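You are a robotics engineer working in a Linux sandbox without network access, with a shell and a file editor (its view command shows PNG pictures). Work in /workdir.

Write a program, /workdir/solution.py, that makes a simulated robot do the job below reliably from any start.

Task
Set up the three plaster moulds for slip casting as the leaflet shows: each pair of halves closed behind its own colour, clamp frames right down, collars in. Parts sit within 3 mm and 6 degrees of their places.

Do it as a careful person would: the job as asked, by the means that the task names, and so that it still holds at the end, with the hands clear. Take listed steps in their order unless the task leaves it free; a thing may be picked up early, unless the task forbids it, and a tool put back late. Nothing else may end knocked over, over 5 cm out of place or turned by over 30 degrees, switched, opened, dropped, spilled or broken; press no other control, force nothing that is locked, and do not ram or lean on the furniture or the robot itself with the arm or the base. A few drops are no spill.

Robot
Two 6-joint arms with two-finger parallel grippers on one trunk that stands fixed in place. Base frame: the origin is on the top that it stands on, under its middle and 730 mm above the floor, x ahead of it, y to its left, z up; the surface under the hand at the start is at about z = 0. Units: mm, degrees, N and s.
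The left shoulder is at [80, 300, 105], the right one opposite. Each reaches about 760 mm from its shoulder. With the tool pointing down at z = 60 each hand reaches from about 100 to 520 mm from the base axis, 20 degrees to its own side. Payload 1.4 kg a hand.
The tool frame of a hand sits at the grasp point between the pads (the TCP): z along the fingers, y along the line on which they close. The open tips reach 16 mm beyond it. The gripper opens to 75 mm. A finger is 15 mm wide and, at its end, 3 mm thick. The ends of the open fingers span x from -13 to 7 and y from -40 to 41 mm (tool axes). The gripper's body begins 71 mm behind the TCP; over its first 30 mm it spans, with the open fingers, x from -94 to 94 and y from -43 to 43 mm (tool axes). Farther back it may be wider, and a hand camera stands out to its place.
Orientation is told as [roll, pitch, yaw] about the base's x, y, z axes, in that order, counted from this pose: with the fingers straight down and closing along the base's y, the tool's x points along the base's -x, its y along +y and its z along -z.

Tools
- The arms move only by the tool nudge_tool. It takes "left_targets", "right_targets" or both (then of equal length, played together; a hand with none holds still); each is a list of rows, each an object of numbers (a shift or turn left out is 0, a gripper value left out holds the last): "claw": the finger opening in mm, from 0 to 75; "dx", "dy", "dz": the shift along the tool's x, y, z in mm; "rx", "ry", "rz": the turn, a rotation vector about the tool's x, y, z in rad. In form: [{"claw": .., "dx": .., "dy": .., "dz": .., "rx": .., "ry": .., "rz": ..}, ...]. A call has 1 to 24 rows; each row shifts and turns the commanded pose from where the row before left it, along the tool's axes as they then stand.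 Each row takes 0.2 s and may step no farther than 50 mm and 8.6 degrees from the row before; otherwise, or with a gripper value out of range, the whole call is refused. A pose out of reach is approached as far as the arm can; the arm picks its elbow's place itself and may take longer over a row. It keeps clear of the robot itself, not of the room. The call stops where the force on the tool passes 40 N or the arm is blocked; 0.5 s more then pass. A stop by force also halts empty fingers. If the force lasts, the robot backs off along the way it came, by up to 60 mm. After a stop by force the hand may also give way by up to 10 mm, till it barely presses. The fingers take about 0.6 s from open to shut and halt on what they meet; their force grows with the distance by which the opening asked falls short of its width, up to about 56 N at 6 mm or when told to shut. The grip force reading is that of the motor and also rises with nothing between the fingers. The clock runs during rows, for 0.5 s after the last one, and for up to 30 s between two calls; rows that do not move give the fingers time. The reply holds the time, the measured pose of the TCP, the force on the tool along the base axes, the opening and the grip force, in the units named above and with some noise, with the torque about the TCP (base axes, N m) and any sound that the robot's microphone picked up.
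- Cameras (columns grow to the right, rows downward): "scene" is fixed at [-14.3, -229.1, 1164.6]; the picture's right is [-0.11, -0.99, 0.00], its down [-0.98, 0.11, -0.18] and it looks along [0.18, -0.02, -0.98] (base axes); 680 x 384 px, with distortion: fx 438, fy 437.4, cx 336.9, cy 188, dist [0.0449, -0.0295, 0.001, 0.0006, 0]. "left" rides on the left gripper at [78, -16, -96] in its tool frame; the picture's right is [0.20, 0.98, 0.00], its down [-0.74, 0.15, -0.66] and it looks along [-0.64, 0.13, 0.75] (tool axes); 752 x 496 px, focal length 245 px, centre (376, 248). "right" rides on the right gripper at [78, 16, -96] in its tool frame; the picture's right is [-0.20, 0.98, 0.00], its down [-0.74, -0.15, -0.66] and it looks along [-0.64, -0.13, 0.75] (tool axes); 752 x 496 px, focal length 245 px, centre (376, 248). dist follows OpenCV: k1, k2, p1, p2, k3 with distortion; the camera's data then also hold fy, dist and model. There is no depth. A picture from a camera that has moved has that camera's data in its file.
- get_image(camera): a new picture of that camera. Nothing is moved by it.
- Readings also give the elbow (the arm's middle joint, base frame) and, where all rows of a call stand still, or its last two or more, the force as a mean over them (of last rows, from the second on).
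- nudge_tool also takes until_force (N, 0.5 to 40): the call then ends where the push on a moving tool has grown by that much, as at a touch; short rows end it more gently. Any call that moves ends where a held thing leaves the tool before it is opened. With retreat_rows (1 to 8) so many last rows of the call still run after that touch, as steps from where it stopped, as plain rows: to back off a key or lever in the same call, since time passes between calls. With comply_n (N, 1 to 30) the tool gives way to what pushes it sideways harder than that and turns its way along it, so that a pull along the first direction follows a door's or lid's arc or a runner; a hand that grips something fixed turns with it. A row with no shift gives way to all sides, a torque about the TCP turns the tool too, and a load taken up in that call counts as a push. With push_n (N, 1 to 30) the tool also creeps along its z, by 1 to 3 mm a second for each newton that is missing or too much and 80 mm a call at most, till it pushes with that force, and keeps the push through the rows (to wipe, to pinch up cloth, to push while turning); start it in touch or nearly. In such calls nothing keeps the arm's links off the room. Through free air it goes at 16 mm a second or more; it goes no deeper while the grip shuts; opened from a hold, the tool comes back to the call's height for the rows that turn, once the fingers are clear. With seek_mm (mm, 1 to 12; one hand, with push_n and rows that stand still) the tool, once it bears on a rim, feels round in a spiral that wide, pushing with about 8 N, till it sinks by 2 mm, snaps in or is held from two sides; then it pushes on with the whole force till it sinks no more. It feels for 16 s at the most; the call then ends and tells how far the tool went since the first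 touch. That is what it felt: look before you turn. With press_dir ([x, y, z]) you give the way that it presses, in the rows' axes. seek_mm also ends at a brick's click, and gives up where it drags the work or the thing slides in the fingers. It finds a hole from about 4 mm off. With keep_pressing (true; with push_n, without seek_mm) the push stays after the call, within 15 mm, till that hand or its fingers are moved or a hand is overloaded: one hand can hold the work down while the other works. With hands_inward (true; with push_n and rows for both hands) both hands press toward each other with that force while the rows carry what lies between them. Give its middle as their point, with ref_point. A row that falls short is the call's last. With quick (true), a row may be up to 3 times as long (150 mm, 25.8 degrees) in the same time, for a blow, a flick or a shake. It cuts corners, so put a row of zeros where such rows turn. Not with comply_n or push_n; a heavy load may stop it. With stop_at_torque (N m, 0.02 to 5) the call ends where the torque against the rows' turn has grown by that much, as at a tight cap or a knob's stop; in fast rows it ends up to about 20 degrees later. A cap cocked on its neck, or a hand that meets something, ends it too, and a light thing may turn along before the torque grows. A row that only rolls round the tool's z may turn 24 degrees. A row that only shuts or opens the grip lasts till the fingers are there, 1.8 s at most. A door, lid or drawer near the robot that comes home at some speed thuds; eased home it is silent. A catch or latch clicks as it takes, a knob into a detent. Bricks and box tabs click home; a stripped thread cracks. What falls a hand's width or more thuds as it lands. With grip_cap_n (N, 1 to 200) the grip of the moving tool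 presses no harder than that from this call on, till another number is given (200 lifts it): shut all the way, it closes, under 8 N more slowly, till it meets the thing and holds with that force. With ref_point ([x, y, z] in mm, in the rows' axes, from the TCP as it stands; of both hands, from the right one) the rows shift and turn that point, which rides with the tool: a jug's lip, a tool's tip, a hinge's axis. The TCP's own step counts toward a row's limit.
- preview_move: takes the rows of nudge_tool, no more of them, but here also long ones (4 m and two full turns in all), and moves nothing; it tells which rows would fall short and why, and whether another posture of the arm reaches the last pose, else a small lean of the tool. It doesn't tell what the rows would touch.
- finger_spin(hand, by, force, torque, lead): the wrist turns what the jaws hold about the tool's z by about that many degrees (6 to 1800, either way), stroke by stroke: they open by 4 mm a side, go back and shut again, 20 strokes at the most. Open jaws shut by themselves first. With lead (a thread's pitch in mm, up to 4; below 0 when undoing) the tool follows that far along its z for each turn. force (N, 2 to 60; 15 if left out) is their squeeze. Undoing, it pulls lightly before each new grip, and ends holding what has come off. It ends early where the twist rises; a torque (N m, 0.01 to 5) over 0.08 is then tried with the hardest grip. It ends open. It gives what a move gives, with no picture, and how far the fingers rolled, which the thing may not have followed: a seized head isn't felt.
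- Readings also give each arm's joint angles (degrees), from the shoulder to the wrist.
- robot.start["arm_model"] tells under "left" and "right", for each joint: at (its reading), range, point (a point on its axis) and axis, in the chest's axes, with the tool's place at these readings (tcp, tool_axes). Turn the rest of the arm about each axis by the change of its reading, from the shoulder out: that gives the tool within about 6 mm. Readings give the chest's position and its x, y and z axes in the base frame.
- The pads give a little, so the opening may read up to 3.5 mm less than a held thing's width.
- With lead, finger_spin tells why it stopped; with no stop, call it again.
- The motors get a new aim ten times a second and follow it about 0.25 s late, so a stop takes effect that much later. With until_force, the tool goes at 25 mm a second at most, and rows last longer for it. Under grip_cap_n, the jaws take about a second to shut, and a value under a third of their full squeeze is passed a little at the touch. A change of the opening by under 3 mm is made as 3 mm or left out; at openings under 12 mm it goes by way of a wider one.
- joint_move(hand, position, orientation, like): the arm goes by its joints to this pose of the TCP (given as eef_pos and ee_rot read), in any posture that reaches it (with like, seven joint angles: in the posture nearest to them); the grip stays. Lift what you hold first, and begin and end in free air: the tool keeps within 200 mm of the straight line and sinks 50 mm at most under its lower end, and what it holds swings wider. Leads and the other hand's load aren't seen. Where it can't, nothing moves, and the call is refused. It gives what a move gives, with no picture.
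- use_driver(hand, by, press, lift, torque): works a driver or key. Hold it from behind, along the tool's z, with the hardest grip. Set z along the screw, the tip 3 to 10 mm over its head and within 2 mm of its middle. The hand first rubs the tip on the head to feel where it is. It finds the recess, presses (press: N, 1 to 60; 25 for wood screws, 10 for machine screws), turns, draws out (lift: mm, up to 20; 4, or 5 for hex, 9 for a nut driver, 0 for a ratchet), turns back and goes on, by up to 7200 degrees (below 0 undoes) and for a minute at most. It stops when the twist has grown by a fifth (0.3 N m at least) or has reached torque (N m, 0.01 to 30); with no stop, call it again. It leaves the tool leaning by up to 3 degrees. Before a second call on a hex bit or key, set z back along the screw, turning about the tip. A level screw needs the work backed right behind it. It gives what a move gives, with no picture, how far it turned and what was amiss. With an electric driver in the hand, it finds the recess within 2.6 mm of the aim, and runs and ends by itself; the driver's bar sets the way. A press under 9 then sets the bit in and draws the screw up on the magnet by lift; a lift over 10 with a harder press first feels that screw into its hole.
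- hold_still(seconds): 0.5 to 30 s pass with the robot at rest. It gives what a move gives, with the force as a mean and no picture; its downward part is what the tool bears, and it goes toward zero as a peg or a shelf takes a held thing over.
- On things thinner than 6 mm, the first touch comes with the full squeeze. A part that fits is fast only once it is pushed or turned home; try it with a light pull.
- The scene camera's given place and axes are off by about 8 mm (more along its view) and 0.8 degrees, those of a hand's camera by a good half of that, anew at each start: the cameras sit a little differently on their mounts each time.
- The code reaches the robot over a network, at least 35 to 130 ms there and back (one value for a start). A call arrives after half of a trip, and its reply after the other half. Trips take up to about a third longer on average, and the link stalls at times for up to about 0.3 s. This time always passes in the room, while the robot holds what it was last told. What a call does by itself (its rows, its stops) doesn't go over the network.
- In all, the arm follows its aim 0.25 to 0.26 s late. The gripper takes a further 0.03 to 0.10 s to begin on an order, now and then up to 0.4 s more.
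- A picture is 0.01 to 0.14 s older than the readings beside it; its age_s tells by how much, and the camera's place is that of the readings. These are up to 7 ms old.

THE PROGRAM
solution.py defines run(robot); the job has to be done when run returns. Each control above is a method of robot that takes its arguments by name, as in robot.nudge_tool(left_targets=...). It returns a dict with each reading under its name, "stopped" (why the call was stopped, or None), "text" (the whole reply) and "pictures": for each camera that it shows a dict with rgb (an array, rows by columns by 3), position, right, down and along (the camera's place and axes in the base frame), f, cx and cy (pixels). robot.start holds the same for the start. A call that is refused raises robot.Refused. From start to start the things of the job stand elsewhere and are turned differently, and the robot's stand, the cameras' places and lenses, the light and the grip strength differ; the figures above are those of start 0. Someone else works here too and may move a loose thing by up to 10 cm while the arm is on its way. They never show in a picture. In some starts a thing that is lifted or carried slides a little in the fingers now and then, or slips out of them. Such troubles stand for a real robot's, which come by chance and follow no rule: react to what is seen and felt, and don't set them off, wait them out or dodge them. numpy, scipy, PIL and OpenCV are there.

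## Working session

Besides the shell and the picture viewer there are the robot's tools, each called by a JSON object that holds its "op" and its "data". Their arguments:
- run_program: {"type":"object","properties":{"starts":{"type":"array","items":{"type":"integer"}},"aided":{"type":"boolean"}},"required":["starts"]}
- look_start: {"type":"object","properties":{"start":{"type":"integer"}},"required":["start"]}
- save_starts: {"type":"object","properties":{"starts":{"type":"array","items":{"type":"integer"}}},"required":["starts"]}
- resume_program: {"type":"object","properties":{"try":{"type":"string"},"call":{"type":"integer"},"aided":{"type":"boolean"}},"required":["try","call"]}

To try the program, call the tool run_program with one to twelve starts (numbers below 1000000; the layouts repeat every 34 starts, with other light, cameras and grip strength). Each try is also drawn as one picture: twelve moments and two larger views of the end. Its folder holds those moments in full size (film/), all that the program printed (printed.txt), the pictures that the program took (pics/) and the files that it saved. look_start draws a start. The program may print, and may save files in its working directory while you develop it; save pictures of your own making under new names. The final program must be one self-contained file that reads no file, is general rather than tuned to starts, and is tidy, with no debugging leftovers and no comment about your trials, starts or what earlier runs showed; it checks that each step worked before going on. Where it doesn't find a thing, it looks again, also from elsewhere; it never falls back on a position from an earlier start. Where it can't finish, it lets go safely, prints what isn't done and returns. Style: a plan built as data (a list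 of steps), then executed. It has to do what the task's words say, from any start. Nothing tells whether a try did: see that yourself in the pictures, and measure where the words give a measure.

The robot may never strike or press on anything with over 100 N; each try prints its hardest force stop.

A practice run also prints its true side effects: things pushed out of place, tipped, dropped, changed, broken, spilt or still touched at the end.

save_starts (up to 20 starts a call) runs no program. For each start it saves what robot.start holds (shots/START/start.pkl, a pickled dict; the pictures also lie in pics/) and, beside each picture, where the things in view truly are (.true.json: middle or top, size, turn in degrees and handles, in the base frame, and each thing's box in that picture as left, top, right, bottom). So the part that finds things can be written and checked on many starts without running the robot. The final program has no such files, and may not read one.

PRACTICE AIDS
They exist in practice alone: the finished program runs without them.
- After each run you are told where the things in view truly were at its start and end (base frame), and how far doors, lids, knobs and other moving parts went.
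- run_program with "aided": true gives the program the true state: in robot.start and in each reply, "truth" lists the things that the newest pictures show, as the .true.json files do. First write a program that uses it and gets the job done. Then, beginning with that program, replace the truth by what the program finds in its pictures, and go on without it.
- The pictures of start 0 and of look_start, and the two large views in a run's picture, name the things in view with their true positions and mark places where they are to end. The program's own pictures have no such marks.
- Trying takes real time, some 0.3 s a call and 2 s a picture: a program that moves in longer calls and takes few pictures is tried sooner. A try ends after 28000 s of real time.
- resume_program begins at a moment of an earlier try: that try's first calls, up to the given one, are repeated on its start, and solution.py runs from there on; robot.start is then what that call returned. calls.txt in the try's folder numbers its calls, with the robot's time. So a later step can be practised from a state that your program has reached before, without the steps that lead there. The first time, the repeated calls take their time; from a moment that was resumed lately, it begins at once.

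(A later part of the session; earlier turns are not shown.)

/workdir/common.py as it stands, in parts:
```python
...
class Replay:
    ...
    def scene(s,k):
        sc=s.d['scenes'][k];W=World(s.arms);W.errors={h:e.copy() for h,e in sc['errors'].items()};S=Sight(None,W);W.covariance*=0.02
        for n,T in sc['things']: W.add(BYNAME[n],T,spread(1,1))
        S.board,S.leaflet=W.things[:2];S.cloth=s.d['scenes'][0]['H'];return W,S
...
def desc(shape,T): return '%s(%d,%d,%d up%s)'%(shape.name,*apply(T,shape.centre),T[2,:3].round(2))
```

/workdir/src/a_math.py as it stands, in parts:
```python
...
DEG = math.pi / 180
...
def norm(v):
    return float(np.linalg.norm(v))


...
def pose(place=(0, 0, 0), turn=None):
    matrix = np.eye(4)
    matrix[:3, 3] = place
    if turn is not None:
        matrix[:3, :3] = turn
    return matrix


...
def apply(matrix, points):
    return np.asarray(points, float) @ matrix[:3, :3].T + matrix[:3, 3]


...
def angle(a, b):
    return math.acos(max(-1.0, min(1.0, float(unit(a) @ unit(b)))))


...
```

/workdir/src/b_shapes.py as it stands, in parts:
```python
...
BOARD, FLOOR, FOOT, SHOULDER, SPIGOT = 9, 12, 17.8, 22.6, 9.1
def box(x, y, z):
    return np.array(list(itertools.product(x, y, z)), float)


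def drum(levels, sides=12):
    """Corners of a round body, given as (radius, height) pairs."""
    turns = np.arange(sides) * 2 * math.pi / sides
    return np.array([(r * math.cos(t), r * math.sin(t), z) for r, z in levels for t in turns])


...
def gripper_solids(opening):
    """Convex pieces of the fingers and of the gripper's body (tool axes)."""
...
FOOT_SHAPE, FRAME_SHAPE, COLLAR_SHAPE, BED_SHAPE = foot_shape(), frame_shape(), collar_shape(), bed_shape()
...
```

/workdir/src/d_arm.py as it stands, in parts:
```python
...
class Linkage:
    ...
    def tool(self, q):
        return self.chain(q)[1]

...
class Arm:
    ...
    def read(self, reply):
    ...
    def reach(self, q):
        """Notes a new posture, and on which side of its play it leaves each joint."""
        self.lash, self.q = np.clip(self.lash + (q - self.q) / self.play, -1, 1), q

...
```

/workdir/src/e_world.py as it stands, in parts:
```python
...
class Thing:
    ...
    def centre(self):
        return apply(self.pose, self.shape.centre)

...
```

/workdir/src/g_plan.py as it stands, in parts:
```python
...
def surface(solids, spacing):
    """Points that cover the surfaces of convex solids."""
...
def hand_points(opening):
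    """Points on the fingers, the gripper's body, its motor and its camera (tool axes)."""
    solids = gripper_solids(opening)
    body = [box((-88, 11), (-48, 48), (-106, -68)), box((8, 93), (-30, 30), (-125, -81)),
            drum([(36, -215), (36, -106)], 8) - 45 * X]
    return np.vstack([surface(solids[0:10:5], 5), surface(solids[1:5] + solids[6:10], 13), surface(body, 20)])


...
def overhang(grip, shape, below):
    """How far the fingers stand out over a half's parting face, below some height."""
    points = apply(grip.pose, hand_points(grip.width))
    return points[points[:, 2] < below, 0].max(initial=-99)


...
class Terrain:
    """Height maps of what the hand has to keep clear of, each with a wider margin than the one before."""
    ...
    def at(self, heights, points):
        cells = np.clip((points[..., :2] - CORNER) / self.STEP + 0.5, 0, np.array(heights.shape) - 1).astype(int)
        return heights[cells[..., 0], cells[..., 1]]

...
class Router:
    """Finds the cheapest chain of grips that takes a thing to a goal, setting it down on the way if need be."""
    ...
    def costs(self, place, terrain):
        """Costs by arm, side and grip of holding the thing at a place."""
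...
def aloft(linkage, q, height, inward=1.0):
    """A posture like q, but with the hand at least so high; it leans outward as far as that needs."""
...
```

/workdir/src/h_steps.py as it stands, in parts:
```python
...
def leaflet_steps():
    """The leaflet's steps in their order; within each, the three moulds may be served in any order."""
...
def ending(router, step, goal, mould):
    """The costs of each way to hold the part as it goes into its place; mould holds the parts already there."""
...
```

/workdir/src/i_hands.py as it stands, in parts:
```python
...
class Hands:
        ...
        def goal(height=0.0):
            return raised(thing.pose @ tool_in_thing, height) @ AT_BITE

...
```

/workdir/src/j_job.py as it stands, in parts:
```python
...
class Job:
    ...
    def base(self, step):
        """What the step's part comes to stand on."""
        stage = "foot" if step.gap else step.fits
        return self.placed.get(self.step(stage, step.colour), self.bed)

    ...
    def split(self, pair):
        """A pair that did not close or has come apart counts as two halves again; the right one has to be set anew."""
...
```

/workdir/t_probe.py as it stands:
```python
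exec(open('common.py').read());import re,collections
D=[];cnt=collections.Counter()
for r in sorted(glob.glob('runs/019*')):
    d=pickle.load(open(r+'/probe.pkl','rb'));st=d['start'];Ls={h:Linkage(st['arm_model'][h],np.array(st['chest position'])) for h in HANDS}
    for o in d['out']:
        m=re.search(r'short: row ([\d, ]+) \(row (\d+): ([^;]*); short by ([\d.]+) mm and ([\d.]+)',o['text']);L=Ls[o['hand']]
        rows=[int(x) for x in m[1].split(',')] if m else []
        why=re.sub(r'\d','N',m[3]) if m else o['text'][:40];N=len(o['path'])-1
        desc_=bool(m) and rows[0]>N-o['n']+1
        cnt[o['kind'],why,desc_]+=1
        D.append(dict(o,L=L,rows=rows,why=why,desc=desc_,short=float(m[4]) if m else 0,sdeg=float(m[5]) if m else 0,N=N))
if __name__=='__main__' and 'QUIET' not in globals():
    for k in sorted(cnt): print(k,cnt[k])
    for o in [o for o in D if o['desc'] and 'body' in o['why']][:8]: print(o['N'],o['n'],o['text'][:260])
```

View /workdir/v/a.png

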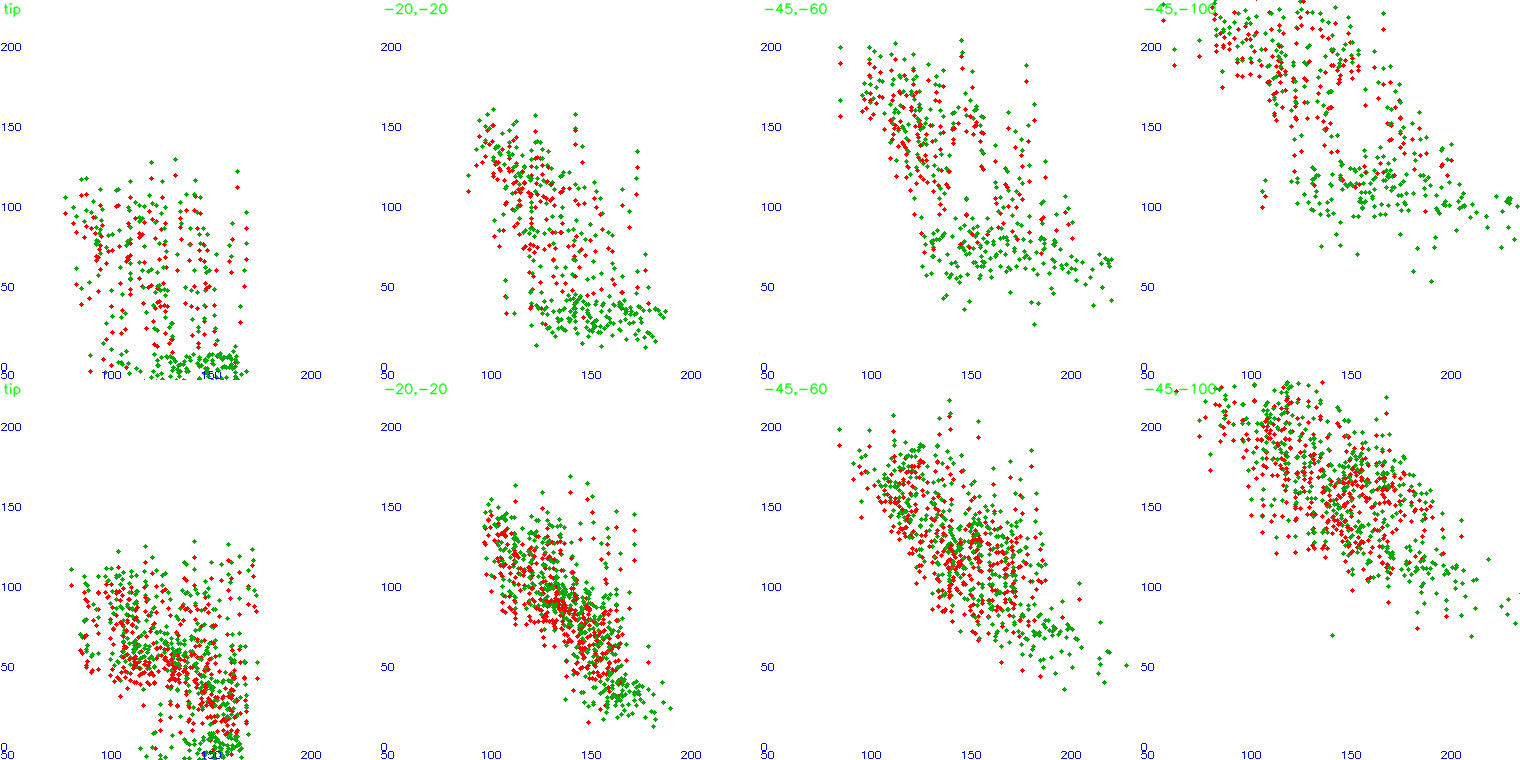

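```bash
cd /workdir && cat > t_p8.py <<'EOF'
Q2=1;exec(open('t_p3.py').read())
from scipy.optimize import least_squares
S=[]
for o in D:
    if o['kind']!=0 or 'EXC' in o['why'] or 'other' in o['why']: continue
    if not o['rows']: S.append((o,o['path'][-1],1))
    elif o['desc']: S+=[(o,o['path'][o['rows'][0]-1],1),(o,o['path'][o['rows'][0]],-1)]
T=np.array([pose(-o['L'].base)@o['L'].tool(q) for o,q,s in S]).astype(np.float32);y=np.array([s for o,q,s in S]);C=np.array([o['claw'] for o,q,s in S]);side=np.array([np.sign(o['L'].base[1]) for o,q,s in S])
def W(P0): return np.einsum('nij,kj->nki',T[:,:3,:3],np.float32(P0))+T[:,None,:3,3]
def groups(c):
    s=gripper_solids(c);return [surface(s[0:2]+s[5:7],14),surface(s[2:5]+s[7:10],18),surface([box((-88,11),(-48,48),(-106,-68))],22),surface([box((8,93),(-30,30),(-125,-81))],18),surface([drum([(36,-215),(36,-106)],8)-45*X],25)]
G=[W(g) for g in groups(71)];names='tips fingers body cam motor'.split()
def dist(p):
    out=[]
    for P,m in zip(G,p[5:]):
        cyl=np.hypot(np.maximum(np.hypot(P[...,0],P[...,1])-p[0],0),np.maximum(P[...,2]-p[1],0))
        pl=np.linalg.norm(np.maximum(np.abs(P)-np.float32(p[2:5]),0),axis=-1)
        out+=[cyl.min(1)-m,pl.min(1)-m]
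    return np.array(out)
for x in ([36,67,36,100,20,35,35,35,35,35],[40,90,30,100,25,20,20,20,20,20]):
    x=np.array(x,float)
    r=least_squares(lambda p:np.r_[np.maximum(0,1-y*dist(p).min(0)),(p-x)*.03],x,loss='soft_l1',f_scale=2,max_nfev=25,diff_step=1e-2)
    d=dist(r.x);e=y*d.min(0);print(r.x,'cost %.0f'%r.cost,(e<0).mean().round(2),np.percentile(e,[0,1,5,10]),np.bincount(d.argmin(0)[y<0],minlength=10),flush=True)
    for c in (45,57,71,75): print(c,np.percentile(d.min(0)[(C==c)&(y<0)],[10,50,90]),end=' ')
    print([np.percentile(d.min(0)[(d.argmin(0)==k)&(y<0)],[10,50,90]).round() for k in range(10) if ((d.argmin(0)==k)&(y<0)).any()])
EOF
OMP_NUM_THREADS=1 timeout 500 python t_p8.py
```

```text
[ 73.51 183.58  39.8  115.95  58.53   0.19  -2.62   0.03  -0.26  -9.75] cost 760 0.38 [-9.2  -2.21 -0.26 -0.26] [167 217   9   0  92   1 190   0   0   0]
45 [-0.19 -0.19  0.26] 57 [-0.19 -0.19  0.26] 71 [-0.19 -0.19  0.26] 75 [-0.19 -0.19  0.26] [array([-0., -0., -0.]), array([-0., -0., -0.]), array([3., 3., 4.]), array([-0., -0., -0.]), array([2., 2., 2.]), array([0., 0., 0.])]
[ 74.64 203.58  40.61 115.92  58.46   0.1   -0.48  -0.22  -0.3   -0.05] cost 679 0.37 [-3.9  -0.44 -0.3  -0.3 ] [175 209  15   0  60   0 181   0  36   0]
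45 [-0.1 -0.1  0.3] 57 [-0.1 -0.1  0.3] 71 [-0.1 -0.1  0.3] 75 [-0.1 -0.1  0.3] [array([-0., -0., -0.]), array([-0., -0., -0.]), array([0., 0., 0.]), array([0., 0., 0.]), array([0., 0., 0.]), array([0., 0., 0.])]
```

```bash
cd /workdir && python - <<'EOF'
s=open('t_p8.py').read()
s=s.replace("cyl=np.hypot(np.maximum(np.hypot(P[...,0],P[...,1])-p[0],0),np.maximum(P[...,2]-p[1],0))","a,b=np.hypot(P[...,0],P[...,1])-p[0],P[...,2]-p[1];cyl=np.hypot(np.maximum(a,0),np.maximum(b,0))+np.minimum(np.maximum(a,b),0)")
s=s.replace("pl=np.linalg.norm(np.maximum(np.abs(P)-np.float32(p[2:5]),0),axis=-1)","d=np.abs(P)-np.float32(p[2:5]);d[...,2]=P[...,2]-p[4];pl=np.linalg.norm(np.maximum(d,0),axis=-1)+np.minimum(d.max(-1),0)")
s=s.replace("[40,90,30,100,25,20,20,20,20,20]","[46,130,36,100,25,20,20,20,20,20]")
open('t_p8.py','w').write(s)
EOF
OMP_NUM_THREADS=1 timeout 500 python t_p8.py
```

```text
[ 17.71 121.7    5.15  78.77  23.99  43.72  43.46  35.    32.41  35.  ] cost 6651 0.31 [-38.75 -27.72 -13.79  -7.43] [ 56 237 142   7   0   0 228   6   0   0]
45 [-13.41  -2.54  10.91] 57 [-12.76  -1.99   6.66] 71 [-11.08  -2.28   8.01] 75 [-12.34  -1.78   9.95] [array([-10.,   2.,  21.]), array([-10.,  -3.,   3.]), array([-11.,  -2.,   7.]), array([-5., -3.,  2.]), array([-27.,  -1.,  12.]), array([-20., -14.,   1.])]
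[ 18.98 123.11   6.23  79.89  24.89  42.19  41.74  39.44  30.73  20.  ] cost 6657 0.31 [-38.34 -27.64 -13.96  -7.45] [ 56 237 138   7   5   0 227   6   0   0]
45 [-13.23  -2.59  11.02] 57 [-12.5   -1.93   7.03] 71 [-11.15  -2.18   8.11] 75 [-12.66  -1.66   9.91] [array([-10.,   2.,  21.]), array([-10.,  -2.,   3.]), array([-11.,  -2.,   7.]), array([-4., -2.,  2.]), array([-22.,  -7.,   9.]), array([-27.,  -1.,  12.]), array([-19., -14.,   1.])]
```

```bash
cd /workdir
cat > t_x.py <<'EOF'
exec(open('common.py').read())
R=Replay('018_start34');W,S=R.scene(-1)
print([desc(t.shape,t.pose) for t in W.things[2:] if t.shape.radius>100 or 'half' in t.shape.name])
bed=[t for t in W.things if t.shape is BED_SHAPE][0]
st=[s for s in leaflet_steps()[2] if s.colour=='blue'][0]
t=min(W.things,key=lambda t:norm(t.centre[:2]-(260,139)));goal=bed.pose@st.place
mould=[o for o in W.things if o.shape.radius<100 and norm((o.centre-goal[:3,3])[:2])<30]
r=Router(S,t);print('first',np.isfinite(r.first).sum((1,2)))
last=ending(r,st,goal,mould);print('last',np.isfinite(last).sum((1,2)))
T=Terrain(S,[t,*mould]);re=r.reach(goal[None])[0];co=r.costs(goal,T)
top=70
for g,gr in enumerate(r.grips):
    if overhang(gr,st.shape,top-SHOULDER+1)<-1.5 and angle(gr.pose[:3,2],-Z)<41*DEG and not gr.askew and np.isfinite(re[:,0,g]).any():
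        tool=goal@gr.pose;P=apply(tool,hand_points(71));k=(P[:,2]-T.at(T.maps[1],P)).argmin()
        print(g,round(angle(gr.pose[:3,2],-Z)/DEG),re[:,0,g],co[:,0,g],P[k],hand_points(71)[k],T.at(T.maps[1],P)[k])
EOF
export OMP_NUM_THREADS=1; python t_x.py; grep -B8 -m2 "== TROUBLE" runs/018_start47/log.txt | grep -v drive | cut -c1-160; for s in 57 39 35; do grep -B5 "is not where" runs/018_start$s/log.txt | grep -v drive | cut -c1-160; done
```

```text
['blue half(120,-161,72 up[-0.05 -0.01  1.  ])', 'blue half(261,142,44 up[-0. -0.  1.])', 'red half(193,-173,64 up[0.05 0.02 1.  ])', 'red half(223,-178,66 up[-0.05 -0.01  1.  ])', 'green half(17,-143,62 up[-0.06 -0.01  1.  ])', 'green half(-11,-138,59 up[0.05 0.02 1.  ])', 'bed(110,-156,16 up[-0.05 -0.02  1.  ])']
first [49 16]
last [0 0]
63 40 [6.23  inf] [inf inf] [ -26.62 -158.87   72.42] [-88.    21.82 -68.  ] 90.52738189697266
64 40 [6.46  inf] [inf inf] [ -14.91 -152.89   86.75] [-66.79  13.71 -68.  ] 91.21424865722656
65 40 [6.31  inf] [inf inf] [ -26.57 -141.15   71.56] [-88.     4.36 -68.  ] 90.2436752319336
68 30 [6.05  inf] [inf inf] [ -22.46 -142.22   93.17] [-88.     4.36 -68.  ] 90.86202239990234
69 30 [6.24  inf] [inf inf] [ -24.44 -124.17   93.2 ] [-88.   -13.09 -68.  ] 88.02196502685547
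closed 55.40 [0.6 0.0 -1.1 -0.1 -0.1 0.2]
load 0.81 [-0.3 -0.0 -0.0 0.1 0.3 -0.1]
look 45 bed:76 board:83 green:85 blue:85 foot:74 colla:80
preview left hand would fall short: row 10, 11, 12, 13, 14, 15, 16, 17, 18, 19, 20, 21, 22, 23, 24 (row 10: the arm would meet the robot's body; short by 12.0 m
travel left [array([174., 358., 120.]), array([144., 176., 120.]), array([144., 176.,  70.])]
== TROUBLE the foot slipped out
--
== SCENE missing ['red half']
== DO foot of the green mould left True 8.50 [174. 354.  16.] 10 False
travel left [array([246., 267., 164.]), array([164., 352., 120.]), array([164., 352.,  96.])]
look 49 foot:87 bed:55 board:76 green:83 blue:87
confirm 0.87 1.13
steer [4.3 3.1 -38.0 -0.0 -0.2 -0.7] [  1.06   1.86   7.74 -10.01   0.06   1.73] 
== TROUBLE the left arm was stopped: out of reach
travel right [array([ 248., -492.,  202.]), array([ 380., -247.,  120.]), array([ 380., -247.,  120.])]
look 118 red:31 board:77 frame:73 frame:86 green:72
confirm 0.32 -0.88
== TROUBLE the red half is not where it was
== DO left half of the red mould left True 0.00 [345. 291.  32.] 0 False
travel left [array([266.,  52., 120.]), array([354., 283., 122.]), array([354., 283., 122.])]
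look 68 red:24 bed:79 board:88 green:85 colla:78 colla:95 colla:80
confirm 0.25 -1.04
== TROUBLE the red half is not where it was
travel right [array([ 338., -337.,  120.]), array([292., -65., 120.]), array([292., -65.,  58.])]
load 0.81 [-0.0 -0.0 -0.2 0.1 -0.4 -0.0]
look 61 bed:39 board:58 foot:42 blue:83
confirm 0.39 1
== TROUBLE the bed is not where it was
--
confirm 0.63 0.53
steer [1.4 -5.1 -44.0 -0.3 2.8 -0.5] [-1.51  0.77  9.24 -7.81 -1.98 -0.78] 
look 208 red p:48 bed:43 board:80 blue:40 blue:42 foot:61 green:40
confirm 0.49 0.05
== TROUBLE the red pair is not where it was
```

```bash
cd /workdir; ls; wc -l src/*.py
```

```text
P.json
build.py
cams.pkl
col.pkl
col2.pkl
common.py
dev.py
e1.py
e2.py
e3.py
fake.py
fingerV.npy
head0.py
kin0.py
kinres.pkl
lg.sh
lint.py
mon.sh
mont.py
o0.txt
o1.txt
obs.pkl
old
pics
reach.py
runs
scenes
sg.sh
sheet.py
shots
solution.py
src
start0
sub.py
t0.py
t_band.py
t_band2.py
t_bed.py
t_beh.py
t_board.py
t_col.py
t_col2.py
t_creep.py
t_ctl.py
t_ctl2.py
t_ctl3.py
t_dbg.py
t_face.py
t_find.py
t_finger.py
t_finger2.py
t_first.py
t_fitall.py
t_fric.py
t_guard.py
t_kin.py
t_kin2.py
t_kin3.py
t_kp.py
t_lash.py
t_leaf.py
t_lk.py
t_load.py
t_map.py
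t_model.py
t_p2.py
t_p3.py
t_p4.py
t_p5.py
t_p6.py
t_p7.py
t_p8.py
t_params.py
t_pinch.py
t_plan.py
t_probe.py
t_rect.py
t_rel.py
t_shape.py
t_slant.py
t_still.py
t_why.py
t_world.py
t_x.py
tab.py
v
vw.py
x_cap.py
x_ctl.py
x_dev.py
x_one.py
x_probe.py
x_short.py
x_survey.py
    95 src/a_math.py
   230 src/b_shapes.py
   217 src/c_fit.py
   231 src/d_arm.py
   144 src/e_world.py
   426 src/f_find.py
   378 src/g_plan.py
    56 src/h_steps.py
   370 src/i_hands.py
   297 src/j_job.py
  2444 total
```

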